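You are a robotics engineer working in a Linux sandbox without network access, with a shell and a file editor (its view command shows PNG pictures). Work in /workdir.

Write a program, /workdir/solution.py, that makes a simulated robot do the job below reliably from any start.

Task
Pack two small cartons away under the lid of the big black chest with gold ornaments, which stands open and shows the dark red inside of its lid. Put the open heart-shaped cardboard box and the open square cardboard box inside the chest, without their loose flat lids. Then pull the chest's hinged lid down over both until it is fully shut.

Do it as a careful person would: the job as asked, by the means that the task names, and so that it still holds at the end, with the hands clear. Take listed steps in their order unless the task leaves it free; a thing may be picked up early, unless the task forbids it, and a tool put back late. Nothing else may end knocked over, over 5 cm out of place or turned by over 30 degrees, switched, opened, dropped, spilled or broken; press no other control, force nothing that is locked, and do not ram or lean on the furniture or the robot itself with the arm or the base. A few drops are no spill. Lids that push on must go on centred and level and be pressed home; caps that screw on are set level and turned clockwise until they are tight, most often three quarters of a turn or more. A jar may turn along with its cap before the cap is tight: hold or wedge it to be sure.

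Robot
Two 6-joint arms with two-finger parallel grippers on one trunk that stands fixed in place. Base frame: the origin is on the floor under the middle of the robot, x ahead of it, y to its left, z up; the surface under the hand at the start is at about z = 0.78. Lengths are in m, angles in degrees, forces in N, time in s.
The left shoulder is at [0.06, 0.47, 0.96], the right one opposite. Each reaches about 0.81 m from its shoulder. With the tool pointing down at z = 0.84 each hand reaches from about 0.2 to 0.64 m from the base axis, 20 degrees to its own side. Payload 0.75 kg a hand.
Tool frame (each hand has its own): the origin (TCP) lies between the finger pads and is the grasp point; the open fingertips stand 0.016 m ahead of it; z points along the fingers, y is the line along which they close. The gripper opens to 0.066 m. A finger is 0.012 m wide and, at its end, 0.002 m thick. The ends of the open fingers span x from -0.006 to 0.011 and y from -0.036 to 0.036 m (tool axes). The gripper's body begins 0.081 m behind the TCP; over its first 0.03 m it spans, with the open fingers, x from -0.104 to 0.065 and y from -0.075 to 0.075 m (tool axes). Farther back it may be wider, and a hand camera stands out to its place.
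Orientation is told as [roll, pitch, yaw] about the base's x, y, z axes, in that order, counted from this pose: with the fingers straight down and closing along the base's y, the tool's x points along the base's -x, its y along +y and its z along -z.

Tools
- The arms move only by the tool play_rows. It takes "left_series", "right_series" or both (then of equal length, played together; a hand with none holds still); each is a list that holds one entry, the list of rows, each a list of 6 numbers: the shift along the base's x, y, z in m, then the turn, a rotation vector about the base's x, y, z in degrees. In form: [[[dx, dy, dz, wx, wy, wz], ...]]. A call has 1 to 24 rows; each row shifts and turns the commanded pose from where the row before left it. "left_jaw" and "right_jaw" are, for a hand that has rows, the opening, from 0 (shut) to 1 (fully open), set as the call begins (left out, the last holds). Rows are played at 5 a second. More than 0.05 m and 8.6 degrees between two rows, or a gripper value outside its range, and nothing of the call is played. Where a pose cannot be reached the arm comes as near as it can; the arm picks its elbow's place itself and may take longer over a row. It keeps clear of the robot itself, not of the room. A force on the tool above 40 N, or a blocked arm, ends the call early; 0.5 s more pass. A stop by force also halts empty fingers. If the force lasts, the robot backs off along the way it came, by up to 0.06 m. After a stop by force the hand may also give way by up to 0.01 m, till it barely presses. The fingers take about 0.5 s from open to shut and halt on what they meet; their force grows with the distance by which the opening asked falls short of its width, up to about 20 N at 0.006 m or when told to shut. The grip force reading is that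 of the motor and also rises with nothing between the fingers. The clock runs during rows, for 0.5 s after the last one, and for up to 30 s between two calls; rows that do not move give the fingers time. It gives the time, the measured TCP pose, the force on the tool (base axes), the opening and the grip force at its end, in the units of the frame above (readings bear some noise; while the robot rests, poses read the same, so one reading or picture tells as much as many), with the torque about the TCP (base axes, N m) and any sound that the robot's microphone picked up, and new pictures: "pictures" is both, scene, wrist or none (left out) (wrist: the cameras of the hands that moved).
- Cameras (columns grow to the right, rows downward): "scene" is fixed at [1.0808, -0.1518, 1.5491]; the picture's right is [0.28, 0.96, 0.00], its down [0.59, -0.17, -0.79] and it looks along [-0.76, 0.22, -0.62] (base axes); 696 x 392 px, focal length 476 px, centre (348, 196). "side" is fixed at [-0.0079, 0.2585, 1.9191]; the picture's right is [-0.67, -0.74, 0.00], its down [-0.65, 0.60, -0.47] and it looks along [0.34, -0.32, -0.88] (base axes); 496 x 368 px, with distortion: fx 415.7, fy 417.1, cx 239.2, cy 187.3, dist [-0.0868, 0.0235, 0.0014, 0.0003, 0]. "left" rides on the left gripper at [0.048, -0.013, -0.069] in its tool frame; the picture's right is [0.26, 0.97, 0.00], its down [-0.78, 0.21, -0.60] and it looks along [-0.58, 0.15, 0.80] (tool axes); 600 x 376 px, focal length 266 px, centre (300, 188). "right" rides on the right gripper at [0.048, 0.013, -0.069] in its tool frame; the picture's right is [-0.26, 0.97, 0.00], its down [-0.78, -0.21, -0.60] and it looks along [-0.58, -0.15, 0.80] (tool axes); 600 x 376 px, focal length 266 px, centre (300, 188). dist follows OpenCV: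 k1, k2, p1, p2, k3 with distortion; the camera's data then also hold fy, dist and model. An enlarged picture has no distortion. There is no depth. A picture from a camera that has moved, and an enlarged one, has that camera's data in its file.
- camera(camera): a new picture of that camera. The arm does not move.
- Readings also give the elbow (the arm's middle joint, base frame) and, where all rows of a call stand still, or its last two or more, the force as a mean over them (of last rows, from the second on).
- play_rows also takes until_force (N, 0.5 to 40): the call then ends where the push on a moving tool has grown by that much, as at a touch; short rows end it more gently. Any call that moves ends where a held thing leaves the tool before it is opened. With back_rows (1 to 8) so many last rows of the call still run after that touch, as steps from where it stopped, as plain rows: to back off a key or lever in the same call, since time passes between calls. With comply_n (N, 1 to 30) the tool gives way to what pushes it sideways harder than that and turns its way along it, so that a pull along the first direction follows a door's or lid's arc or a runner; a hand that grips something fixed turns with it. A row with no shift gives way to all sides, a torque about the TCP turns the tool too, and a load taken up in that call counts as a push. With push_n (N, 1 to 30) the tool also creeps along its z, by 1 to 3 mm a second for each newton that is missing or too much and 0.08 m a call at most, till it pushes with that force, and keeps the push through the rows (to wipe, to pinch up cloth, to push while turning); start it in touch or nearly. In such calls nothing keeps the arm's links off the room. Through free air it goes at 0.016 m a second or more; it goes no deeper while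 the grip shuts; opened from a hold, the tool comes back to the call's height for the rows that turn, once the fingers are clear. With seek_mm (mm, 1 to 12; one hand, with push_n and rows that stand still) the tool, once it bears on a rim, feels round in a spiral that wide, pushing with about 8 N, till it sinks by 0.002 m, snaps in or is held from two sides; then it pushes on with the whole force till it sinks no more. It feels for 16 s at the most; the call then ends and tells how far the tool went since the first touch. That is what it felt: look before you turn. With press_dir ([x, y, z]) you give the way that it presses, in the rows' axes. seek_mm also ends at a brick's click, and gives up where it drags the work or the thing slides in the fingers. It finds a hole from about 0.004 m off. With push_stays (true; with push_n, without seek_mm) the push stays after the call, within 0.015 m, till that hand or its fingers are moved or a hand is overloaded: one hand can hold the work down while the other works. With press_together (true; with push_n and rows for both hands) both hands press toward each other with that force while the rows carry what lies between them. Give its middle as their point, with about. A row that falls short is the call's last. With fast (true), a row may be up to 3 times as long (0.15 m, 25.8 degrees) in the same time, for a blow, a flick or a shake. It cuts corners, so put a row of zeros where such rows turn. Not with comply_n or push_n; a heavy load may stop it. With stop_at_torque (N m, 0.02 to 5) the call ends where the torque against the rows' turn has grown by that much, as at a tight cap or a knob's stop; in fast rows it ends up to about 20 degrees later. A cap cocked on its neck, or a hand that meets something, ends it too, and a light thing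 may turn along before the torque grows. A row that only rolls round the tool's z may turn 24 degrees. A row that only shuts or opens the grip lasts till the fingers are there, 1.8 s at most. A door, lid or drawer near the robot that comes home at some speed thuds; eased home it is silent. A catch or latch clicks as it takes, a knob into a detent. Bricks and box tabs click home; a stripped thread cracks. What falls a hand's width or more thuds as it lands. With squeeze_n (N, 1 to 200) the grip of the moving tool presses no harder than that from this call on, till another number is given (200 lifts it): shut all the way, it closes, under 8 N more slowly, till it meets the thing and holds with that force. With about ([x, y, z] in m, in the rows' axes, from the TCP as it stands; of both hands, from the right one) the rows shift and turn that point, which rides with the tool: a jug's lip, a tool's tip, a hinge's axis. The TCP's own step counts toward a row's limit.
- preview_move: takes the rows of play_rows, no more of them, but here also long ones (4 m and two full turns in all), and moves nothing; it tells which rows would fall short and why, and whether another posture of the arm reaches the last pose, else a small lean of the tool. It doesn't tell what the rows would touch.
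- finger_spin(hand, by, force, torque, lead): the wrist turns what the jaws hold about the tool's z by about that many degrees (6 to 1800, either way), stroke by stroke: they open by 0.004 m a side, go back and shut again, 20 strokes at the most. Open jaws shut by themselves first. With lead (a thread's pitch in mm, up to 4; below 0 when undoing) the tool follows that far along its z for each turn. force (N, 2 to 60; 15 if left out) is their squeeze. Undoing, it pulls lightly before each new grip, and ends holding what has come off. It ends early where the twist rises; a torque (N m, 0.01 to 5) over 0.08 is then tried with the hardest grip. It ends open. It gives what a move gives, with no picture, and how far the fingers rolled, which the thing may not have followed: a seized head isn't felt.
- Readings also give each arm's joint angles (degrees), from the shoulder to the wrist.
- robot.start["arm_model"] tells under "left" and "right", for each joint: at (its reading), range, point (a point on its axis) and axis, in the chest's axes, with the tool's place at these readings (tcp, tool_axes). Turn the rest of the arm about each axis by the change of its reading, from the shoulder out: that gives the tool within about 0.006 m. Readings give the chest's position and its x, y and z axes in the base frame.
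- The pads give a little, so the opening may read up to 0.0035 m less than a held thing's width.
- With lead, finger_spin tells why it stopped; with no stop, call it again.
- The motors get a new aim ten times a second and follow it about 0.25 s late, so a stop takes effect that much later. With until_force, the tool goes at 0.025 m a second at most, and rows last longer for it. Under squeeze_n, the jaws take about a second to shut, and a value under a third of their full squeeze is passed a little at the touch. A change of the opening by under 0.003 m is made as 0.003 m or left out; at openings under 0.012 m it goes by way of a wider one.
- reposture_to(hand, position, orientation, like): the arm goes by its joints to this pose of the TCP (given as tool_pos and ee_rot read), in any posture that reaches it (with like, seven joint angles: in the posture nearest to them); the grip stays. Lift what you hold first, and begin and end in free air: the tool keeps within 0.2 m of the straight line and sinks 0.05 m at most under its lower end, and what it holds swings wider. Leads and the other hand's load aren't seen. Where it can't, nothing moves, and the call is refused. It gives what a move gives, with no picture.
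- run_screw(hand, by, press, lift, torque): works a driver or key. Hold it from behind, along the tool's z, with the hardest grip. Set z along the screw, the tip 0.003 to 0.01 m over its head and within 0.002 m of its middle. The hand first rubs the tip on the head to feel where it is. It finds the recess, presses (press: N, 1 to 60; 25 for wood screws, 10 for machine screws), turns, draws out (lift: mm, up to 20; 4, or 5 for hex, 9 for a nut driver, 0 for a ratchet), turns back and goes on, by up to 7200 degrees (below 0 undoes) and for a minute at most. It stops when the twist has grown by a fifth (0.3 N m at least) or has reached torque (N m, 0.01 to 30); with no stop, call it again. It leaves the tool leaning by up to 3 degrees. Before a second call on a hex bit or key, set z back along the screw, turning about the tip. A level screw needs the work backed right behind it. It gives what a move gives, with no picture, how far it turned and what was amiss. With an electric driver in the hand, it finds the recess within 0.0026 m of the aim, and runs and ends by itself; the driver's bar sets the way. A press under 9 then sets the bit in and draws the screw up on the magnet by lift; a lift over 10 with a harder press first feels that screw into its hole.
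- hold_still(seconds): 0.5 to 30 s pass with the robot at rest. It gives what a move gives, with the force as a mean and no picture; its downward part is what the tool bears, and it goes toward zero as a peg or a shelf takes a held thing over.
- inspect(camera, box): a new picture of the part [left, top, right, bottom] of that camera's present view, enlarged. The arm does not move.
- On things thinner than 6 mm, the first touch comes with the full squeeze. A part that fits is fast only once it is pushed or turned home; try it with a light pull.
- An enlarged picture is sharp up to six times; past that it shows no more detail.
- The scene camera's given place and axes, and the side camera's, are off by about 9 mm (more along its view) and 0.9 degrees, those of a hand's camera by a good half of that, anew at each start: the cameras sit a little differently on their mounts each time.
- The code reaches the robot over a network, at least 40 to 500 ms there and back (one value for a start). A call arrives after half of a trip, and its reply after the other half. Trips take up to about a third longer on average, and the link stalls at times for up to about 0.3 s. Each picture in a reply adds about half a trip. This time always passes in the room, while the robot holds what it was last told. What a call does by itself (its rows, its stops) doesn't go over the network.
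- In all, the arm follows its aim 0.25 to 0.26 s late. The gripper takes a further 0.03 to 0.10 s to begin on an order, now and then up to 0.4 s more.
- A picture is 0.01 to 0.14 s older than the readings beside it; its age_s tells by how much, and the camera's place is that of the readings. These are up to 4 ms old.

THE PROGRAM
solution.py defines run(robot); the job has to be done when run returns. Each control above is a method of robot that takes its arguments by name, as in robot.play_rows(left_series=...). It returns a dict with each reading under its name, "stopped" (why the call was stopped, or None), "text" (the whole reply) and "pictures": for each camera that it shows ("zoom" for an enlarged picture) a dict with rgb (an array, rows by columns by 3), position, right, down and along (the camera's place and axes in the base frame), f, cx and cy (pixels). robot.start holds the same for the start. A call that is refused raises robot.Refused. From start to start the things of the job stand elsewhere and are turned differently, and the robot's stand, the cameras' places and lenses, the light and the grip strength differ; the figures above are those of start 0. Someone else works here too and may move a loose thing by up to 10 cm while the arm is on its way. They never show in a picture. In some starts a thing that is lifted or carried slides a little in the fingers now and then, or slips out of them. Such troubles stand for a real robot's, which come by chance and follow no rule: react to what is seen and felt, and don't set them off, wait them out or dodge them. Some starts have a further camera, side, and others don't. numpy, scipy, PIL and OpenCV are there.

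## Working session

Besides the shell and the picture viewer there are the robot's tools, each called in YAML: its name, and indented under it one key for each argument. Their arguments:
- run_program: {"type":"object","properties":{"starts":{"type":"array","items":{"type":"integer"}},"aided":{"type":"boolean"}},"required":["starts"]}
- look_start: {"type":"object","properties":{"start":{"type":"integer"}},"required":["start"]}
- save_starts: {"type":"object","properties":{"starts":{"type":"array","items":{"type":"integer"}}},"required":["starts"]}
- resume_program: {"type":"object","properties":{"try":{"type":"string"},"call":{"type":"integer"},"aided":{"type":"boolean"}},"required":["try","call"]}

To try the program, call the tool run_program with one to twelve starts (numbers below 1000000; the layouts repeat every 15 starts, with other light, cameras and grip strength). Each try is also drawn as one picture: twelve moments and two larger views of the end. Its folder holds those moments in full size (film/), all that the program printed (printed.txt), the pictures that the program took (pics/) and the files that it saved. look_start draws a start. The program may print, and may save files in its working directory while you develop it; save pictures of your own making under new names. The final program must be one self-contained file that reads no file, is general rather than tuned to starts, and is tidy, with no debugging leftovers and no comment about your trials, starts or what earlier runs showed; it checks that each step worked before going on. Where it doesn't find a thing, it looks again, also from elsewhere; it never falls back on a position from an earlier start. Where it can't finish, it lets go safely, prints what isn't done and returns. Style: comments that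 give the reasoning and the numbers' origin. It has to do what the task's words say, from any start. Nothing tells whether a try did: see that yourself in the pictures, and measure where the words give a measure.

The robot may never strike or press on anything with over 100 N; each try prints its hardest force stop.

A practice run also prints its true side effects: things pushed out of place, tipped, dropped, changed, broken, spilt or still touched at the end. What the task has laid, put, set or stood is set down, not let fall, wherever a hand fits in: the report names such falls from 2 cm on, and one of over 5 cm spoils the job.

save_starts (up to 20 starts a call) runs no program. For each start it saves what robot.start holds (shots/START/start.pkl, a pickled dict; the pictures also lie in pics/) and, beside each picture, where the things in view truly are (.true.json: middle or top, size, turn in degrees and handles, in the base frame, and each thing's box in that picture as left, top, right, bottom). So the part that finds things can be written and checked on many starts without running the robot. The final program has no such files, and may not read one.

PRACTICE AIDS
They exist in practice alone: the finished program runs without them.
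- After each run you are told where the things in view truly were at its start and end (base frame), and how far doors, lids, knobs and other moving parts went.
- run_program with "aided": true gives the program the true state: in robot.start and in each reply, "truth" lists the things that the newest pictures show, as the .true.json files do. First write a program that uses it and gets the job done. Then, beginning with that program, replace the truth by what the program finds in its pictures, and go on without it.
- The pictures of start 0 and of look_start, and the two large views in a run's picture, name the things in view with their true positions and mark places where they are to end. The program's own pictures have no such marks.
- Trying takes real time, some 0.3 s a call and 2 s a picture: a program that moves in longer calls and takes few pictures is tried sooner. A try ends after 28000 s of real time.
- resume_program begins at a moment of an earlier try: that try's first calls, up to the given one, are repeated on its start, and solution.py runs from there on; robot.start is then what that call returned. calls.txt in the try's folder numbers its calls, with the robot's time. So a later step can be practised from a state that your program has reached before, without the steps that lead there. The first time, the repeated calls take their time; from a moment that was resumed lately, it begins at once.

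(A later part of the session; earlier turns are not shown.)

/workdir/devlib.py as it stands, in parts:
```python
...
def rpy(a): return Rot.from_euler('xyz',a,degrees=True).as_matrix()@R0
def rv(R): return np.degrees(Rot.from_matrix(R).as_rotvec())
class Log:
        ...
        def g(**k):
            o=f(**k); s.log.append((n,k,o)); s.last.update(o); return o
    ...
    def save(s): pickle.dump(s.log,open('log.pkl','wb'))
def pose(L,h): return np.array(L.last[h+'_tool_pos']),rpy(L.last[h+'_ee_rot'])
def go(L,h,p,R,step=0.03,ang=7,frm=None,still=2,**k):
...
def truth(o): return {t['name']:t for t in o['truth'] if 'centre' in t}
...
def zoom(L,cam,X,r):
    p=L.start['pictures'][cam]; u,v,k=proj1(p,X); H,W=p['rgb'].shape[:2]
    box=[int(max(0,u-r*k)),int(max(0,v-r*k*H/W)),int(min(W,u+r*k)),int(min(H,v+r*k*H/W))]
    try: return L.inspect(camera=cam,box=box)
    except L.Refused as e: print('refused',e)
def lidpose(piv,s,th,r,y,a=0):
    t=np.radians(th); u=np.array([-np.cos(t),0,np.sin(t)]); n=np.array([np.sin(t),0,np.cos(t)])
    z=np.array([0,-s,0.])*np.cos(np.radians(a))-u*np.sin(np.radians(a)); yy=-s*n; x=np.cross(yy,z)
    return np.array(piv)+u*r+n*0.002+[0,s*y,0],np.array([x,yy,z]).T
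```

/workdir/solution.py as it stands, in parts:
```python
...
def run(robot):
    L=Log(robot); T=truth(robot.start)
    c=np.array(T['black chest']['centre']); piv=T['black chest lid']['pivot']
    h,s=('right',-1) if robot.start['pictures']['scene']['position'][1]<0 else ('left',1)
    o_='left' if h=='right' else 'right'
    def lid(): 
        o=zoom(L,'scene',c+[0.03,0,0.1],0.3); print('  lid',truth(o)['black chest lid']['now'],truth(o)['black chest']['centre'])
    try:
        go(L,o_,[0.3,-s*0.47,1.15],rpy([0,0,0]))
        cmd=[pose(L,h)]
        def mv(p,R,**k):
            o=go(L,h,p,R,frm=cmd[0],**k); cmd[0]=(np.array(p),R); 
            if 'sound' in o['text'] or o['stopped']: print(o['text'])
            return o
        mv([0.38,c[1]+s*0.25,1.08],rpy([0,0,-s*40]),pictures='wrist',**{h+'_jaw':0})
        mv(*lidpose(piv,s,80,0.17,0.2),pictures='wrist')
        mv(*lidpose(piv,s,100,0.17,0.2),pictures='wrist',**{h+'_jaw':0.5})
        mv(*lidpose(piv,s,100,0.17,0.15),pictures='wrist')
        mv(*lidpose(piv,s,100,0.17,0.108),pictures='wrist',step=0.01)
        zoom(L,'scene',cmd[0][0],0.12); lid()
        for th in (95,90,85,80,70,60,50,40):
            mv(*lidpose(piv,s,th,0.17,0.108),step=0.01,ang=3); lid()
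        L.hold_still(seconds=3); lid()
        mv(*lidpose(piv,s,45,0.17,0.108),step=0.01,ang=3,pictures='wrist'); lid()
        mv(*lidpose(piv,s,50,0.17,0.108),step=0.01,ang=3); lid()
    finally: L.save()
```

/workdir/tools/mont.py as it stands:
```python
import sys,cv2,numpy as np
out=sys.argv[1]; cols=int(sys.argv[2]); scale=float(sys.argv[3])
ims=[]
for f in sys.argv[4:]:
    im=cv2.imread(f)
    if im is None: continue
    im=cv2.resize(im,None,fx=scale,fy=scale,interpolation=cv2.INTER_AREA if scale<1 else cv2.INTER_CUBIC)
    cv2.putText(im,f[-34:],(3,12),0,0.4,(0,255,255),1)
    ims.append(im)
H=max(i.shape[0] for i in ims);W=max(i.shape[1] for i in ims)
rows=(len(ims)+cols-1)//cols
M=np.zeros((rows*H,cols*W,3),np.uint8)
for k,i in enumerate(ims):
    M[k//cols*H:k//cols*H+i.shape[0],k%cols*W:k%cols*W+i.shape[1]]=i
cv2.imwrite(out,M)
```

run_program:
  starts: [13]
  aided: true

```text
start 13: the program ran to its end; ended at 40 s after 30 calls; force stops 0; side effects: none; picture: runs/004_start13/film.png
truly, at the start (base frame, m): heart box middle [0.418, 0.266, 0.794], turned 129.0 degrees; black chest top [0.42, 0.0, 0.786], turned -90.0 degrees; square box middle [0.406, -0.274, 0.797], turned -168.0 degrees; black chest lid middle [0.558, 0.0, 0.973], turned to 100.0 degrees (shut 0.0, open 100.0); black chest middle [0.42, 0.0, 0.83], turned -90.0 degrees
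truly, at the end (base frame, m): heart box middle [0.418, 0.266, 0.794], turned 129.0 degrees; square box middle [0.406, -0.274, 0.797], turned -168.0 degrees; black chest lid middle [0.558, 0.0, 0.973], turned to 100.0 degrees (shut 0.0, open 100.0); black chest middle [0.42, 0.0, 0.83], turned -90.0 degrees; ink pad middle [0.54, 0.325, 0.787], turned -90.0 degrees; rubber stamp middle [0.61, 0.305, 0.814], turned -90.0 degrees; ink pad lid middle [0.69, 0.185, 0.783], turned 0.0 degrees; blank film middle [0.365, -0.61, 0.78], its own corners [[0.47, -0.462, 0.78], [0.26, -0.462, 0.78], [0.26, -0.758, 0.78], [0.47, -0.759, 0.78]], 100% lying open; pot lid middle [0.631, 0.404, 0.814], turned -90.0 degrees; rose sculpture middle [0.778, 0.302, 0.849], turned -90.0 degrees; water jar middle [0.785, 0.135, 0.83], turned -90.0 degrees; black paint pot middle [0.631, 0.404, 0.798], turned -90.0 degrees; flat brush middle [0.78, -0.042, 0.89], turned -158.0 degrees; ochre paint pot middle [0.79, 0.035, 0.81], turned -90.0 degrees; power key middle [0.55, -0.632, 0.831], slid to -0.0 (shut 0.0, open 0.002); round brush middle [0.793, -0.092, 0.889], turned -17.0 degrees
truly, parts that move: black chest lid turns from 0 (shut) to 100 (open) degrees: 100 at the start, 100 to 100 on the way, 100 at the end; power key slides from 0 (shut) to 2 (open) mm: -0 at the start, -0 to -0 on the way, -0 at the end; plant spray bottle trigger turns from 0 (shut) to 20 (open) degrees: -0 at the start, -0 to -0 on the way, -0 at the end
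 to [0.49  0.2   1.048] err mm [  2.1   3.6 -12.3] deg [1.1 1.8 0.9] F [17.3, -1.2, -4.6] q [8.9, 25.7, 0.0, 97.6, 94.5, 81.2, 48.1] w 0.0 None
4 left to [0.549 0.2   1.047] err mm [-5.5  4.  -1.5] deg [1.2 1.  0.8] F [-20.5, 2.3, -0.2] q [7.8, 33.3, 0.0, 82.0, 92.7, 81.7, 75.6] w 0.033 None
5 left to [0.549 0.15  1.047] err mm [-7.5  4.6 -2.9] deg [1.5 1.  0.6] F [-19.2, 6.7, 1.5] q [13.5, 34.9, 0.0, 79.3, 94.5, 76.6, 76.3] w 0.033 None
6 left to [0.549 0.108 1.047] err mm [-3.4  5.3 -2.4] deg [1.6 0.9 0.6] F [-21.4, 7.9, 0.8] q [18.0, 37.6, 0.0, 74.2, 95.6, 72.2, 78.4] w 0.033 None
  lid 100.0 [0.42, 0.0, 0.83]
9 left to [0.535 0.108 1.049] err mm [  1.3   3.9 -21.3] deg [2.  2.9 0.8] F [23.1, -6.2, -5.0] q [18.5, 37.0, 0.0, 78.3, 96.7, 71.7, 71.7] w 0.033 None
  lid 100.0 [0.42, 0.0, 0.83]
11 left to [0.52  0.108 1.05 ] err mm [  2.4   3.4 -19.7] deg [2.1 2.8 0.9] F [21.4, -5.0, -4.7] q [19.1, 34.4, 0.0, 82.5, 97.4, 71.3, 64.9] w 0.033 None
  lid 100.0 [0.42, 0.0, 0.83]
13 left to [0.505 0.108 1.05 ] err mm [  1.2   3.2 -17.6] deg [1.6 2.5 1.2] F [20.5, -5.3, -4.1] q [19.8, 31.7, 0.0, 87.5, 99.1, 71.1, 57.1] w 0.033 None
  lid 100.0 [0.42, 0.0, 0.83]
15 left to [0.49  0.108 1.048] err mm [  2.4   2.4 -16.2] deg [1.6 2.6 1. ] F [19.4, -6.9, -4.7] q [20.4, 29.8, 0.0, 91.1, 100.0, 70.9, 50.3] w 0.033 None
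  lid 100.0 [0.42, 0.0, 0.83]
17 left to [0.462 0.108 1.04 ] err mm [  2.    3.1 -15.1] deg [1.5 2.4 1.1] F [17.7, -5.9, -6.0] q [21.7, 26.0, 0.0, 99.1, 102.3, 70.7, 35.4] w 0.033 None
  lid 100.0 [0.42, 0.0, 0.83]
19 left to [0.435 0.108 1.028] err mm [  2.7   2.6 -14. ] deg [1.4 2.3 1.2] F [17.3, -6.3, -5.8] q [23.2, 23.8, 0.0, 105.9, 105.0, 70.7, 20.3] w 0.033 None
  lid 100.0 [0.42, 0.0, 0.83]
21 left to [0.41  0.108 1.012] err mm [  1.6   3.9 -14. ] deg [1.1 2.4 1.4] F [16.5, -6.1, -7.1] q [24.5, 22.6, 0.0, 112.6, 108.2, 71.3, 4.4] w 0.033 None
  lid 100.0 [0.42, 0.0, 0.83]
23 left to [0.389 0.108 0.991] err mm [ -1.3   2.4 -10.2] deg [1.  2.1 1.4] F [13.9, -5.7, -7.3] q [26.3, 22.3, 0.0, 118.0, 111.4, 72.0, -11.4] w 0.033 None
  lid 100.0 [0.42, 0.0, 0.83]
  lid 100.0 [0.42, 0.0, 0.83]
27 left to [0.399 0.108 1.002] err mm [ -5.2   2.3 -14.2] deg [0.9 2.4 1.1] F [-3.7, 0.8, -10.1] q [25.9, 22.1, 0.0, 116.4, 110.2, 71.9, -4.2] w 0.033 None
  lid 100.0 [0.42, 0.0, 0.83]
29 left to [0.41  0.108 1.012] err mm [ -5.3   1.8 -12.9] deg [0.9 2.6 0.9] F [-4.1, 1.6, -8.3] q [25.2, 22.0, 0.0, 113.6, 108.7, 71.4, 4.0] w 0.033 None
  lid 100.0 [0.42, 0.0, 0.83]
```

```bash
cd /workdir; cd runs/004_start13/pics; ls *png | tr '\n' ' '; cd /workdir; python3 tools/mont.py out/m1.png 3 0.9 $(ls runs/004_start13/pics/*left.png | tail -n +2 | head -5) $(ls runs/004_start13/pics/*zoom.png | head -4)
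```

```text
000_left.png 000_right.png 000_scene.png 000_side.png 002_left.png 004_left.png 006_left.png 007_left.png 008_left.png 010_zoom.png 011_zoom.png 013_zoom.png 015_zoom.png 018_zoom.png 020_zoom.png 022_zoom.png 025_zoom.png 027_zoom.png 029_zoom.png 032_zoom.png 033_left.png 034_zoom.png 036_zoom.png 
```

View /workdir/out/m1.png

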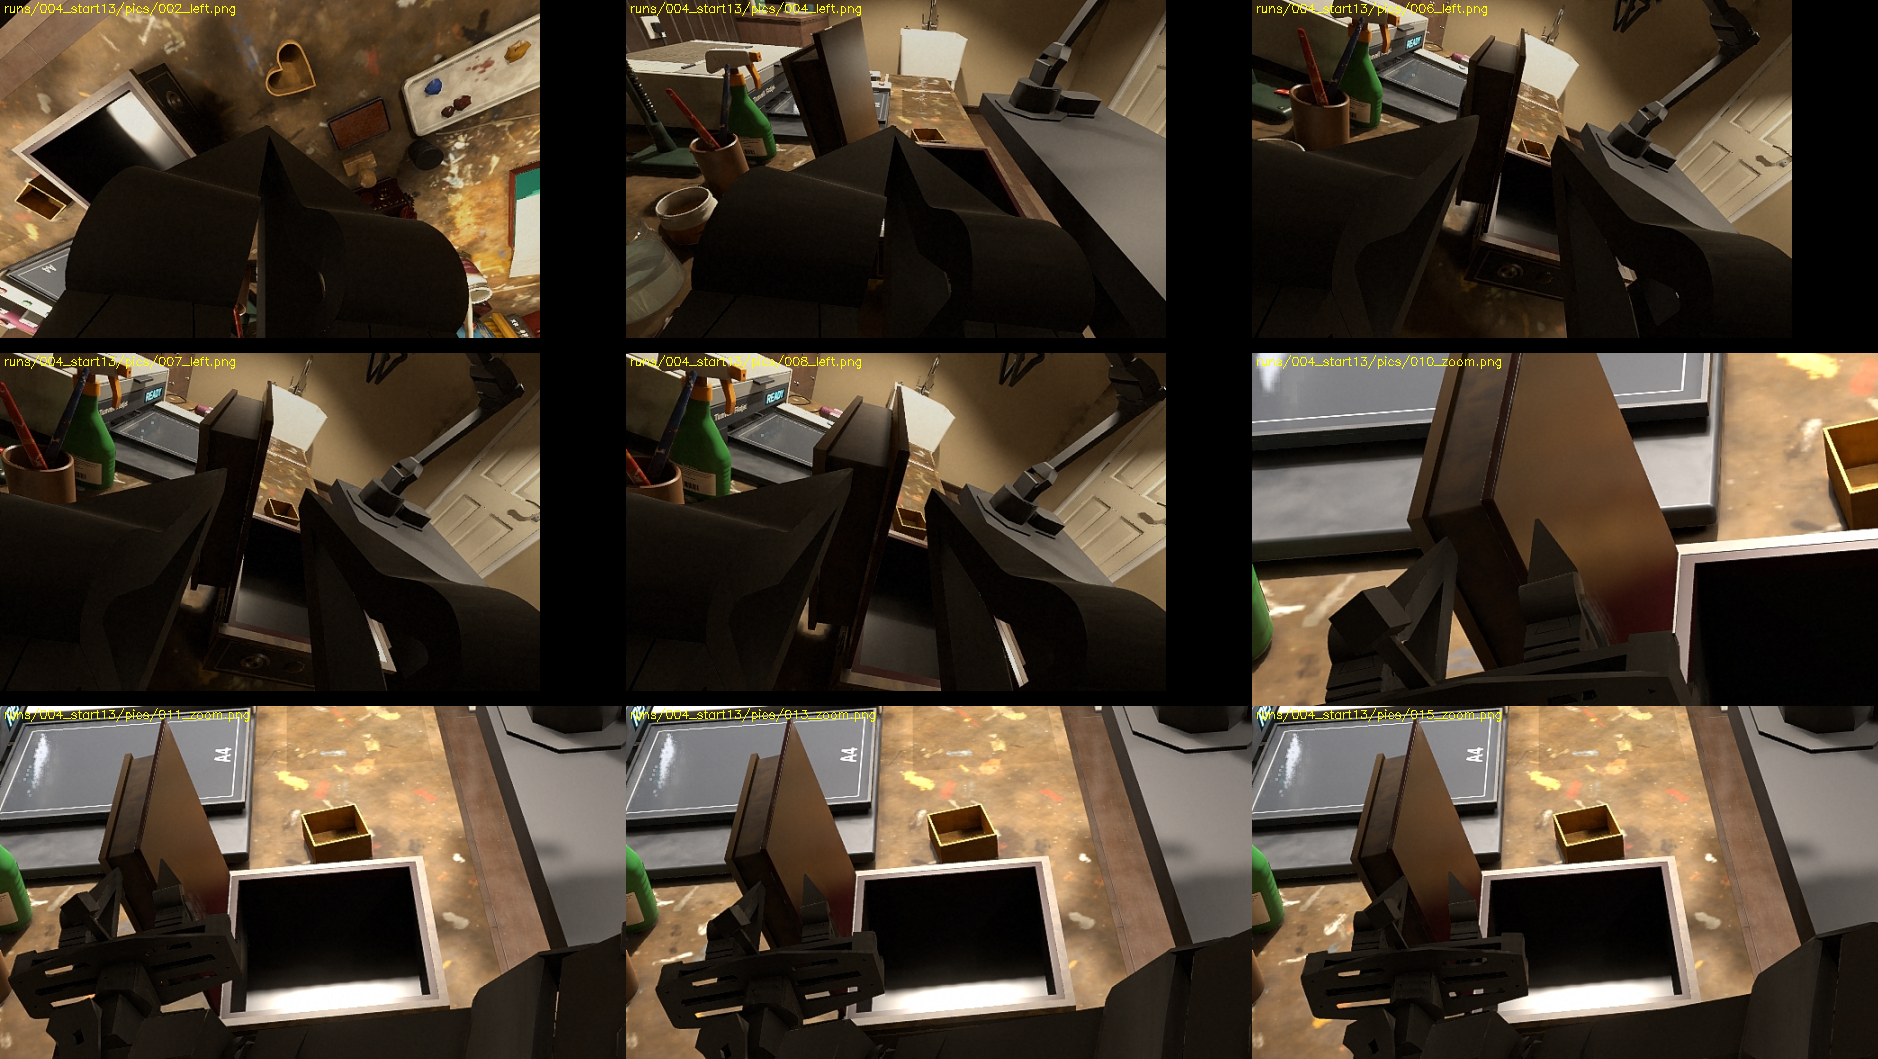

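```bash
cd /workdir; sed -i 's/0\.108/0.095/g' solution.py; sed -i 's/for th in (95,90,85,80,70,60,50,40)/for th in (90,80,70,50,30)/' solution.py; sed -i "s/mv(\*lidpose(piv,s,100,0.17,0.15),pictures='wrist')//; s/,pictures='wrist'//g" solution.py
```

```text
(no output)
```

run_program:
  starts: [13]
  aided: true

```text
start 13: the program ran to its end; ended at 36 s after 23 calls; force stops 0; side effects: gilt chest lid is still touched; picture: runs/005_start13/film.png
truly, at the start (base frame, m): heart box middle [0.418, 0.266, 0.794], turned 129.0 degrees; black chest top [0.42, 0.0, 0.786], turned -90.0 degrees; square box middle [0.406, -0.274, 0.797], turned -168.0 degrees; black chest lid middle [0.558, 0.0, 0.973], turned to 100.0 degrees (shut 0.0, open 100.0); black chest middle [0.42, 0.0, 0.83], turned -90.0 degrees
truly, at the end (base frame, m): heart box middle [0.418, 0.266, 0.794], turned 129.0 degrees; black chest top [0.42, 0.0, 0.786], turned -90.0 degrees; square box middle [0.406, -0.274, 0.797], turned -168.0 degrees; black chest lid middle [0.464, 0.0, 0.966], turned to 44.3 degrees (shut 0.0, open 100.0); black chest middle [0.42, 0.0, 0.83], turned -90.0 degrees; ink pad middle [0.54, 0.325, 0.787], turned -90.0 degrees; rubber stamp middle [0.61, 0.305, 0.814], turned -90.0 degrees; ink pad lid middle [0.69, 0.185, 0.783], turned 0.0 degrees; blank film middle [0.365, -0.61, 0.78], its own corners [[0.47, -0.462, 0.78], [0.26, -0.462, 0.78], [0.26, -0.758, 0.78], [0.47, -0.759, 0.78]], 100% lying open; water jar middle [0.785, 0.135, 0.83], turned -90.0 degrees; rose sculpture middle [0.778, 0.302, 0.849], turned -90.0 degrees; pot lid middle [0.631, 0.404, 0.814], turned -90.0 degrees; flat brush middle [0.78, -0.042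, 0.89], turned -158.0 degrees; black paint pot middle [0.631, 0.404, 0.798], turned -90.0 degrees; ochre paint pot middle [0.79, 0.035, 0.81], turned -90.0 degrees; power key middle [0.55, -0.632, 0.831], slid to -0.0 (shut 0.0, open 0.002)
truly, parts that move: black chest lid turns from 0 (shut) to 100 (open) degrees: 100 at the start, 29.8 to 100 on the way, 44.3 at the end; power key slides from 0 (shut) to 2 (open) mm: -0 at the start, -0 to -0 on the way, -0 at the end; plant spray bottle trigger turns from 0 (shut) to 20 (open) degrees: -0 at the start, -0 to -0 on the way, -0 at the end
1 right to [ 0.3  -0.47  1.15] err mm [ 2.8 -3.2  3.8] deg [ 1.   0.7 -0.1] F [9.8, 1.2, 10.7] q [-1.6, -18.9, 0.0, 91.4, 1.1, 108.2, -1.2] w 0.066 None
2 left to [0.38 0.25 1.08] err mm [ 2.2  2.3 -1.3] deg [0.  1.4 0.1] F [10.8, -8.1, 8.3] q [33.6, 6.8, 0.0, 78.0, 0.8, 96.5, -6.2] w 0.0 None
3 left to [0.49  0.2   1.048] err mm [ 2.6  3.8 -9.9] deg [1.  1.7 0.9] F [15.9, -0.4, -3.0] q [8.8, 25.6, 0.0, 97.3, 94.4, 81.3, 48.5] w 0.0 None
4 left to [0.549 0.2   1.047] err mm [-6.2  3.5 -1.2] deg [1.2 1.  1. ] F [-20.0, 0.8, 0.8] q [7.9, 33.1, 0.0, 82.3, 92.7, 81.5, 75.5] w 0.033 None
5 left to [0.549 0.095 1.047] err mm [-2.3  4.1 -4. ] deg [1.7 0.9 0.9] F [-20.7, 9.4, -0.3] q [19.5, 38.7, 0.0, 72.4, 96.0, 70.6, 79.0] w 0.033 None
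  lid 100.0 [0.42, 0.0, 0.83]
8 left to [0.52  0.095 1.05 ] err mm [  2.6   3.7 -21.5] deg [1.9 2.8 1.2] F [19.7, -6.6, -5.2] q [20.5, 35.3, 0.0, 81.5, 98.4, 69.9, 64.8] w 0.033 None
  lid 98.1 [0.42, 0.0, 0.83]
10 left to [0.49  0.095 1.048] err mm [  2.3   3.9 -18.7] deg [1.9 2.5 1.4] F [20.2, -6.4, -4.4] q [21.9, 30.4, 0.0, 90.2, 100.6, 69.2, 50.3] w 0.033 None
  lid 87.4 [0.42, 0.0, 0.83]
12 left to [0.462 0.095 1.04 ] err mm [  2.    3.3 -16.6] deg [1.5 2.6 1.2] F [18.0, -6.8, -5.7] q [23.3, 26.9, 0.0, 97.9, 103.3, 69.2, 35.6] w 0.033 None
  lid 76.9 [0.42, 0.0, 0.83]
14 left to [0.41  0.095 1.012] err mm [ -1.1   4.1 -14.3] deg [1.4 2.3 1.3] F [13.6, -5.7, -8.3] q [26.4, 22.9, 0.0, 111.8, 109.2, 69.6, 4.5] w 0.033 None
  lid 45.8 [0.42, 0.0, 0.83]
16 left to [0.372 0.095 0.967] err mm [-1.1  4.5  4.2] deg [0.3 0.4 1.1] F [1.9, -0.1, 4.3] q [29.1, 23.0, 0.0, 120.3, 114.8, 72.3, -26.9] w 0.0333 None
  lid 30.1 [0.42, 0.0, 0.83]
  lid 29.8 [0.42, 0.0, 0.83]
20 left to [0.399 0.095 1.002] err mm [ -6.6   2.6 -15.4] deg [1.5 2.5 0.6] F [-5.3, 0.4, -8.7] q [27.6, 22.8, 0.0, 115.0, 110.7, 70.3, -3.6] w 0.0333 None
  lid 39.0 [0.42, 0.0, 0.83]
22 left to [0.41  0.095 1.012] err mm [ -6.8   2.9 -14.7] deg [1.2 2.1 0.7] F [-5.7, 1.9, -8.2] q [26.8, 22.7, 0.0, 112.5, 109.4, 70.1, 3.7] w 0.0333 None
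  lid 44.3 [0.42, 0.0, 0.83]
```

```bash
cd /workdir; cat > solution.py <<'E'
import sys; sys.path.insert(0,'/workdir')
from devlib import *
def run(robot):
    L=Log(robot); T=truth(robot.start)
    c=np.array(T['black chest']['centre']); piv=T['black chest lid']['pivot']
    h,s=('right',-1)
    o_='left' if h=='right' else 'right'
    def lid(X=None,r=0.25): 
        o=zoom(L,'scene',c+[0.03,0,0.1] if X is None else X,r); t=truth(o); print('  lid',t.get('black chest lid',{}).get('now'),t.get('square box'))
    try:
        cmd=[pose(L,h)]; off=[np.zeros(3),np.eye(3)]
        def mv(p,R,it=0,**k):
            p=np.array(p)
            for i in range(it+1):
                pc,Rc=p+off[0],off[1]@R
                kk=dict(k)
                if i<it: kk.pop('pictures',None)
                o=go(L,h,pc,Rc,frm=cmd[0],**kk); cmd[0]=(pc,Rc)
                q,Rq=pose(L,h); print('      true err',np.round((q-p)*1000,1),np.round(rv(Rq@R.T),1),'grip',o[h+'_finger_force'])
                if i<it: off[0]=off[0]+p-q; off[1]=R@Rq.T@off[1]
                if 'sound' in o['text'] or 'heard' in o['text'] or o['stopped']: print(o['text'][:400])
            return o
        b=np.array(T['square box']['centre']); yaw=T['square box']['yaw']+90
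        R=rpy([0,0,yaw]); g=b+R[:,1]*0.0345; g[2]=0.812
        mv(g+[0,0,0.15],R,pictures='wrist',right_jaw=0.6)
        mv(g+[0,0,0.05],R,it=3,pictures='wrist')
        mv(g,R,it=2,pictures='wrist',step=0.01); lid(g,0.12)
        mv(g,R,right_jaw=0,pictures='wrist'); lid(g,0.12)
        mv(g+[0,0,0.13],R,pictures='wrist')
        q=np.array([c[0]-0.04,c[1]-0.045+0.0345,0.818]); R=rpy([0,0,0])
        mv(q+[0,0,0.12],R,it=2,pictures='wrist');lid()
        mv(q+[0,0,0.06],R,pictures='wrist',step=0.01)
        mv(q+[0,0,0.02],R,it=1,pictures='wrist',step=0.01);lid()
        mv(q-[0,0,0.02],R,pictures='wrist',step=0.005,until_force=4);lid()
        cmd[0]=pose(L,h); off[:]=[np.zeros(3),np.eye(3)]
        mv(*cmd[0],right_jaw=0.2,pictures='wrist');lid()
        mv(q+[0,0,0.14],R,pictures='wrist');lid()
        mv([0.36,c[1]+s*0.25,1.05],rpy([0,0,-s*40]))
        mv(*lidpose(piv,s,80,0.17,0.2))
        mv(*lidpose(piv,s,100,0.17,0.15),it=1,right_jaw=0.3,pictures='wrist')
        mv(*lidpose(piv,s,100,0.17,0.102),it=1,step=0.01,pictures='wrist');lid(cmd[0][0],0.12)
        for th in (85,70,55,40,25,15):
            mv(*lidpose(piv,s,th,0.17,0.102),step=0.01,ang=3)
        lid(cmd[0][0],0.12)
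        for th in (10,6,3):
            mv(*lidpose(piv,s,th,0.17,0.102),it=1,step=0.01,ang=3,pictures='wrist'); lid(cmd[0][0],0.12)
        for y in (0.11,0.12,0.15):
            mv(*lidpose(piv,s,3,0.17,y),step=0.003,pictures='wrist'); lid(cmd[0][0],0.12)
        mv([0.33,c[1]+s*0.25,1.05],rpy([0,0,-s*40]),pictures='wrist');lid()
    finally: L.save()
E
```

```text
(no output)
```

run_program:
  starts: [9]
  aided: true

```text
start 9: the program ran to its end; ended at 81 s after 57 calls; force stops 0; side effects: none; picture: runs/006_start9/film.png
truly, at the start (base frame, m): heart box middle [0.435, 0.223, 0.794], turned -28.0 degrees; black chest top [0.42, -0.05, 0.786], turned -90.0 degrees; square box middle [0.311, -0.255, 0.797], turned -82.0 degrees; black chest lid middle [0.558, -0.05, 0.973], turned to 100.0 degrees (shut 0.0, open 100.0); black chest middle [0.42, -0.05, 0.83], turned -90.0 degrees
truly, at the end (base frame, m): heart box middle [0.435, 0.223, 0.794], turned -28.0 degrees; square box middle [0.376, -0.099, 0.803], turned -92.0 degrees; black chest lid middle [0.42, -0.051, 0.904], turned to -0.0 degrees (shut 0.0, open 100.0); black chest middle [0.42, -0.051, 0.83], turned -90.0 degrees; plant spray bottle trigger middle [0.764, -0.23, 0.96], turned to -0.0 degrees (shut 0.0, open 20.0)
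truly, parts that move: black chest lid turns from 0 (shut) to 100 (open) degrees: 100 at the start, -0 to 100 on the way, -0 at the end; plant spray bottle trigger turns from 0 (shut) to 20 (open) degrees: -0 at the start, -0 to -0 on the way, -0 at the end; printer tray slides from 0 (shut) to 348 (open) mm: 0 at the start, 0 to 0 on the way, 0 at the end; lamp arm turns from 0 (shut) to 80 (open) degrees: 0 at the start, 0 to 0 on the way, 0 at the end
t_top_z': [0.786, 0.821]}
47 right to [ 0.347 -0.154  0.879] err mm [ 0.9  1.1 15.6] deg [ 1.   0.1 -0.9] F [-5.2, -0.5, 11.2] q [22.3, 33.7, 0.0, 127.9, 111.6, 83.9, -70.6] w 0.0193 None
      true err [-0.4 -0.6  3.9] [ 0.8 -0.6 -0.2] grip 0.0
48 right to [ 0.347 -0.153  0.875] err mm [ 0.8  0.9 18.8] deg [ 1.7 -0.2 -1.2] F [-4.8, -3.8, 10.2] q [22.3, 33.7, 0.0, 127.9, 111.6, 83.7, -70.3] w 0.018 None
      true err [-0.1 -0.2  3.2] [ 0.7 -0.3 -0.2] grip 0.0
  lid 4.2 {'name': 'square box', 'centre': [0.376, -0.098, 0.803], 'size': [0.072, 0.072, 0.035], 'yaw': -92.0, 'tilt': 0, 'foot_top_z': [0.786, 0.821]}
50 right to [ 0.347 -0.161  0.875] err mm [ 0.3  5.6 17.9] deg [ 1.4 -0.4 -0.6] F [-0.8, 6.1, 7.9] q [21.7, 33.7, 0.0, 127.9, 110.4, 83.7, -70.3] w 0.0185 None
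      true err [-0.6  4.5  2.3] [ 0.4 -0.5  0.3] grip 0.0
  lid 3.7 {'name': 'square box', 'centre': [0.376, -0.099, 0.803], 'size': [0.072, 0.072, 0.035], 'yaw': -92.0, 'tilt': 0, 'foot_top_z': [0.786, 0.821]}
52 right to [ 0.347 -0.171  0.875] err mm [ 3.2  3.6 13. ] deg [ 0.6  0.1 -0.9] F [4.2, 3.4, 3.7] q [19.5, 34.0, 0.0, 128.3, 108.4, 83.8, -70.3] w 0.0202 None
      true err [ 2.3  2.5 -2.6] [-0.4 -0.   0. ] grip 0.1
time: 73.1
left_tool_pos: [0.2996, 0.47, 1.1764]
left_ee_rot: [0.0, 0.3, 0.2]
left_contact_force: [1.0, -0.3, -0.3]
left_mean force: [0.38, -0.11, 0.08]
left_ft_torque: [0.02, -0.02, -0.02]
left_gripper_width: 0.0661
left_finger_force: 0.1
left_joint angles: [0.0, -18.3, 0.0, 86.2, 0.0, 112.3, 0.2]
left_elbow: [0.022, 0.4701, 1.264]
right_tool_pos: [0.3506, -0.1675, 0.8883]
right_ee_rot: [89.6, 3.
  lid -0.0 {'name': 'square box', 'centre': [0.376, -0.099, 0.803], 'size': [0.072, 0.072, 0.035], 'yaw': -92.0, 'tilt': 0, 'foot_top_z': [0.786, 0.821]}
54 right to [ 0.347 -0.201  0.875] err mm [2.4 4.3 9.2] deg [ 0.4  0.8 -1. ] F [7.3, 3.0, -2.9] q [14.2, 34.0, 0.0, 130.2, 103.5, 85.6, -71.0] w 0.0202 None
      true err [ 1.5  3.2 -6.4] [-0.6  0.7 -0.1] grip 0.0
  lid -0.0 {'name': 'square box', 'centre': [0.376, -0.099, 0.803], 'size': [0.072, 0.072, 0.035], 'yaw': -92.0, 'tilt': 0, 'foot_top_z': [0.786, 0.821]}
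56 right to [ 0.329 -0.301  1.034] err mm [3.  3.6 1.7] deg [-0.   1.9 -0.1] F [0.0, -2.4, -9.7] q [32.3, -5.5, 0.0, 101.0, 0.1, 86.6, -8.6] w 0.0202 None
      true err [  2.1   2.5 -13.9] [-1.   1.8  0.8] grip 0.1
  lid -0.0 {'name': 'square box', 'centre': [0.376, -0.099, 0.803], 'size': [0.072, 0.072, 0.035], 'yaw': -92.0, 'tilt': 0, 'foot_top_z': [0.786, 0.821]}
```

```bash
cd /workdir; grep -v '^left_\|^right_' runs/006_start9/printed.txt | sed "s/'size.*'yaw'/yaw/; s/'foot_top.*//; s/q \[.*\] w/w/; s/{'name': 'square box', //" | cut -c1-170 | head -95; python3 - <<'E'
import pickle,cv2,numpy as np
L=pickle.load(open('runs/006_start9/log.pkl','rb'))
for i,(n,k,o) in enumerate(L):
    for c,p in o.get('pictures',{}).items(): cv2.imwrite(f'out/c{i:02d}_{c}.png',p['rgb'][...,::-1])
print(L[52][2]['text'][-300:])
E
ls out | tr '\n' ' '
```

```text
1 right to [ 0.306 -0.221  0.962] err mm [-1.9 -3.5 -3. ] deg [-0.4  0.8  0.1] F [11.8, 11.5, 2.4] w 0.04 None
      true err [-1.9 -3.5 -3. ] [-0.4  0.8  0.1] grip 0.2
2 right to [ 0.306 -0.221  0.862] err mm [-1.5 -4.3  8.3] deg [ 0.7 -0.3  0.1] F [2.3, 4.2, 6.0] w 0.04 None
      true err [-1.5 -4.3  8.3] [ 0.7 -0.3  0.1] grip 0.0
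3 right to [ 0.308 -0.217  0.854] err mm [-5.1 -8.9  4.2] deg [0.4 0.5 0.3] F [-7.0, -8.8, 2.1] w 0.04 None
      true err [-3.6 -4.7 -4.1] [-0.3  0.8  0.2] grip 0.2
4 right to [ 0.311 -0.212  0.858] err mm [-3.9 -8.1  3. ] deg [0.3 0.1 0. ] F [-8.6, -10.4, 0.5] w 0.04 None
      true err [ 1.2  0.8 -1.2] [-0.2 -0.3 -0.3] grip 0.0
5 right to [ 0.31  -0.213  0.859] err mm [-3.8 -5.9  2.1] deg [0.5 0.2 0.2] F [-3.5, -1.7, -0.6] w 0.04 None
      true err [ 0.1  2.2 -0.9] [0.2 0.  0.2] grip 0.0
6 right to [ 0.31  -0.213  0.809] err mm [-1.6 -4.   6.7] deg [ 1.  -0.4  0.1] F [2.7, 3.0, 6.1] w 0.04 None
      true err [2.3 4.1 3.7] [ 0.7 -0.5  0.1] grip 0.1
7 right to [ 0.308 -0.217  0.805] err mm [-2.6 -2.6  7. ] deg [ 1.2 -0.3  0.2] F [3.7, 3.0, 6.4] w 0.04 None
      true err [-1.   1.3  0.3] [0.2 0.  0.1] grip 0.0
8 right to [ 0.309 -0.218  0.805] err mm [-2.8 -2.5  6.7] deg [ 1.3 -0.3  0.1] F [-0.3, 0.3, 3.6] w 0.04 None
      true err [-0.2  0.1 -0.3] [ 0.1  0.  -0.1] grip 0.1
  lid 100.0 'centre': [0.311, -0.255, 0.797], yaw: -82.0, 'tilt': 0, 
10 right to [ 0.309 -0.218  0.805] err mm [-2.2 -3.8  6.8] deg [ 1.  -0.5  0. ] F [-1.2, -0.9, 5.1] w 0.0013 None
      true err [ 0.4 -1.2 -0.2] [-0.2 -0.1 -0.2] grip 24.4
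  lid 100.0 'centre': [0.31, -0.258, 0.797], yaw: -85.0, 'tilt': 0, 
12 right to [ 0.309 -0.218  0.935] err mm [-5.9 -5.5 -8.3] deg [-0.7  1.1  0. ] F [-2.0, -0.2, -9.5] w 0.0011 None
      true err [ -3.3  -2.9 -15.3] [-1.8  1.5 -0.2] grip 24.9
13 right to [ 0.383 -0.058  0.931] err mm [-1.2 -5.3 -1.8] deg [ 0.1 -0.   0.4] F [-14.0, -18.5, -4.1] w 0.0011 None
      true err [ 1.4 -2.7 -8.8] [-1.1  0.3  0.2] grip 25.1
14 right to [ 0.381 -0.055  0.94 ] err mm [ -2.2  -5.6 -10.3] deg [-0.7  0.6  0. ] F [-1.3, -1.8, -2.3] w 0.0011 None
      true err [-1.  -0.3 -8.5] [-0.8  0.6 -0.4] grip 25.1
15 right to [ 0.382 -0.055  0.948] err mm [ -3.5  -4.8 -17.6] deg [-1.2  1.3  0. ] F [0.1, 1.1, -4.0] w 0.0011 None
      true err [-1.3  0.8 -7.3] [-0.5  0.7  0. ] grip 24.7
  lid 100.0 'centre': [0.377, -0.097, 0.917], yaw: -92.0, 'tilt': 1, 
17 right to [ 0.382 -0.055  0.888] err mm [-2.2 -3.7  3. ] deg [ 0.7 -0.2  0.1] F [3.3, 3.3, 5.9] w 0.0011 None
      true err [ 0.   1.9 13.3] [ 1.4 -0.8  0.1] grip 25.3
18 right to [ 0.382 -0.055  0.848] err mm [-2.4 -4.2  3.7] deg [ 0.6 -0.2  0. ] F [3.1, 4.7, 5.6] w 0.0011 None
      true err [-0.2  1.4 14. ] [ 1.3 -0.8  0. ] grip 25.3
19 right to [ 0.382 -0.056  0.834] err mm [-4.9 -5.9 -1. ] deg [-0.   0.1  0. ] F [-13.0, -17.3, -0.2] w 0.0011 None
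      true err [-2.5 -1.7 -4.7] [-0.6  0.3  0. ] grip 24.7
  lid 100.0 'centre': [0.376, -0.099, 0.82], yaw: -92.0, 'tilt': 1, 
21 right to [ 0.382 -0.056  0.794] err mm [-4.8 -4.6 30.1] deg [-0.   0.3  0. ] F [-0.5, -0.3, -1.3] w 0.0011 stopped in row 4 (right hand): the force on the tool changed
      true err [-2.4 -0.4 26.4] [-0.6  0.5  0. ] grip 25.0
time: 29.7
  lid 100.0 'centre': [0.376, -0.098, 0.811], yaw: -92.0, 'tilt': 1, 
23 right to [ 0.378 -0.061  0.824] err mm [-0.2 -0.1  0. ] deg [ 0.   0.1 -0.1] F [3.6, 5.2, -1.1] w 0.0131 None
      true err [-0.2 -0.1  0. ] [ 0.   0.1 -0.1] grip 0.0
  lid 100.0 'centre': [0.376, -0.098, 0.803], yaw: -92.0, 'tilt': 0, 
25 right to [ 0.38  -0.06   0.958] err mm [  0.7  -2.  -10.3] deg [-1.5  1.2  0. ] F [-3.5, -4.1, -9.6] w 0.0131 None
      true err [  0.7  -2.  -10.3] [-1.5  1.2  0. ] grip 0.1
  lid 100.0 'centre': [0.376, -0.098, 0.803], yaw: -92.0, 'tilt': 0, 
27 right to [ 0.36 -0.3   1.05] err mm [5.1 1.5 5. ] deg [ 0.5  1.2 -0. ] F [12.2, 8.3, 4.9] w 0.0131 None
      true err [5.1 1.5 5. ] [ 0.5  1.2 -0. ] grip 0.1
28 right to [ 0.49  -0.25   1.048] err mm [ 4.9  1.9 -1. ] deg [-1.1  1.7 -1.1] F [14.8, -0.8, -2.1] w 0.0131 None
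      true err [ 4.9  1.9 -1. ] [-1.1  1.7 -1.1] grip 0.0
29 right to [ 0.549 -0.2    1.047] err mm [1.3 1.7 5.4] deg [-1.4  0.9 -0.7] F [-19.0, -4.0, -0.4] w 0.0202 None
      true err [1.3 1.7 5.4] [-1.4  0.9 -0.7] grip 0.0
30 right to [ 0.548 -0.202  1.042] err mm [2.5 3.6 7.4] deg [-1.6  1.1 -0.9] F [-8.8, 0.1, 2.2] w 0.0202 None
      true err [1.2 1.9 1.9] [-0.1  0.2 -0.2] grip 0.0
31 right to [ 0.548 -0.154  1.042] err mm [1.3 1.4 5.7] deg [-1.6  1.1 -0.8] F [-19.1, -4.5, 0.6] w 0.0202 None
      true err [ 0.  -0.3  0.2] [-0.1  0.2 -0.1] grip 0.0
32 right to [ 0.548 -0.153  1.041] err mm [1.5 1.2 6. ] deg [-1.7  1.3 -0.8] F [-18.2, -5.7, 0.7] w 0.0202 None
      true err [ 0.2 -0.2  0.3] [-0.1  0.2  0. ] grip 0.0
  lid 100.0 'centre': [0.376, -0.098, 0.803], yaw: -92.0, 'tilt': 0, 
34 right to [ 0.504 -0.153  1.044] err mm [ 7.5  1.2 -9.8] deg [-1.9  2.6 -1. ] F [18.4, 4.3, -5.0] w 0.0203 None
      true err [  6.2  -0.2 -15.4] [-0.3  1.5 -0.2] grip 0.4
35 right to [ 0.46  -0.153  1.035] err mm [ 6.1  2.3 -5.4] deg [-1.6  2.5 -1. ] F [16.9, 3.4, -5.5] w 0.0202 None
      true err [  4.8   0.9 -11. ] [ 0.   1.4 -0.3] grip 0.2
36 right to [ 0.421 -0.153  1.015] err mm [ 4.3  2.1 -3.5] deg [-1.4  2.3 -1.1] F [14.0, 5.1, -6.4] w 0.0203 None
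      true err [ 3.   0.7 -9.2] [ 0.2  1.2 -0.3] grip 0.2
37 right to [ 0.388 -0.153  0.985] err mm [6.2 3.5 1.1] deg [-1.   2.  -1.2] F [11.4, 3.4, -6.7] w 0.0203 None
      true err [ 4.8  2.1 -4.6] [ 0.6  0.9 -0.4] grip 1.1
38 right to [ 0.363 -0.153  0.948] err mm [ 2.7  2.9 12.6] deg [ 0.1  0.5 -1.3] F [4.9, 0.9, 3.0] w 0.0203 None
      true err [1.4 1.5 6.9] [ 1.6 -0.6 -0.6] grip 0.4
39 right to [ 0.353 -0.153  0.92 ] err mm [ 2.5  2.8 12.8] deg [-0.   0.6 -1.1] F [4.3, 2.4, 3.7] w 0.0203 None
      true err [1.2 1.4 7.2] [ 1.5 -0.5 -0.3] grip 0.8
  lid 18.4 'centre': [0.376, -0.098, 0.803], yaw: -92.0, 'tilt': 0, 
41 right to [ 0.35  -0.153  0.906] err mm [ 2.2  2.  12.4] deg [ 0.3  0.5 -0.9] F [3.5, 2.4, 3.2] w 0.0203 None
      true err [0.9 0.6 6.7] [ 1.9 -0.6 -0.1] grip 1.3
42 right to [ 0.349 -0.154  0.899] err mm [ 2.4  2.5 13.5] deg [ 0.5  0.2 -0.8] F [1.7, 1.0, 2.4] w 0.0203 None
      true err [0.2 0.5 1.1] [ 0.2 -0.3  0.1] grip 1.3
  lid 10.5 'centre': [0.376, -0.098, 0.803], yaw: -92.0, 'tilt': 0, 
44 right to [ 0.347 -0.154  0.887] err mm [ 1.4  1.7 11.7] deg [ 0.2  0.7 -0.7] F [0.3, 0.2, 4.2] w 0.0203 None
      true err [-0.8 -0.3 -0.7] [-0.1  0.2  0.2] grip 0.4
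45 right to [ 0.348 -0.154  0.888] err mm [ 0.9  1.4 11.1] deg [ 0.1  0.6 -0.7] F [1.9, -0.5, 2.6] w 0.0205 None
      true err [-0.4 -0.3 -0.7] [-0.1 -0.1  0. ] grip 1.1
  lid 5.6 'centre': [0.376, -0.098, 0.803], yaw: -92.0, 'tilt': 0, 
47 right to [ 0.347 -0.154  0.879] err mm [ 0.9  1.1 15.6] deg [ 1.   0.1 -0.9] F [-5.2, -0.5, 11.2] w 0.0193 None
      true err [-0.4 -0.6  3.9] [ 0.8 -0.6 -0.2] grip 0.0
48 right to [ 0.347 -0.153  0.875] err mm [ 0.8  0.9 18.8] deg [ 1.7 -0.2 -1.2] F [-4.8, -3.8, 10.2] w 0.018 None
      true err [-0.1 -0.2  3.2] [ 0.7 -0.3 -0.2] grip 0.0
  lid 4.2 'centre': [0.376, -0.098, 0.803], yaw: -92.0, 'tilt': 0, 
50 right to [ 0.347 -0.161  0.875] err mm [ 0.3  5.6 17.9] deg [ 1.4 -0.4 -0.6] F [-0.8, 6.1, 7.9] w 0.0185 None
      true err [-0.6  4.5  2.3] [ 0.4 -0.5  0.3] grip 0.0
  lid 3.7 'centre': [0.376, -0.099, 0.803], yaw: -92.0, 'tilt': 0, 
52 right to [ 0.347 -0.171  0.875] err mm [ 3.2  3.6 13. ] deg [ 0.6  0.1 -0.9] F [4.2, 3.4, 3.7] w 0.0202 None
      true err [ 2.3  2.5 -2.6] [-0.4 -0.   0. ] grip 0.1
time: 73.1
  lid -0.0 'centre': [0.376, -0.099, 0.803], yaw: -92.0, 'tilt': 0, 
54 right to [ 0.347 -0.201  0.875] err mm [2.4 4.3 9.2] deg [ 0.4  0.8 -1. ] F [7.3, 3.0, -2.9] w 0.0202 None
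_finger_force: 0.1
right_joint angles: [19.5, 34.0, 0.0, 128.3, 108.4, 83.8, -70.3]
right_elbow: [0.2651, -0.398, 1.175]
right joints allow a turn about the tool's z of: [240.0, -100.0]
chest position: [-0.0002, 0.0, 0.9599]
chest axes: [[1.0, 0.0, 0.0], [0.0, 1.0, 0.0], [0.0, 0.0, 1.0]]
heard: thud
c00_left.png c00_right.png c00_scene.png c00_side.png c01_right.png c05_right.png c08_right.png c09_zoom.png c10_right.png c11_zoom.png c12_right.png c15_right.png c16_zoom.png c17_right.png c19_right.png c20_zoom.png c21_right.png c22_zoom.png c23_right.png c24_zoom.png c25_right.png c26_zoom.png c30_right.png c32_right.png c33_zoom.png c40_zoom.png c42_right.png c43_zoom.png c45_right.png c46_zoom.png c48_right.png c49_zoom.png c50_right.png c51_zoom.png c52_right.png c53_zoom.png c54_right.png c55_zoom.png c56_right.png c57_zoom.png m1.png m2.png 
```

```bash
cd /workdir/out; python3 ../tools/mont.py m1.png 3 0.9 c05_right.png c08_right.png c10_right.png c15_right.png c17_right.png c21_right.png c25_right.png c32_right.png c33_zoom.png c45_right.png c49_zoom.png c56_right.png
```

```text
(no output)
```

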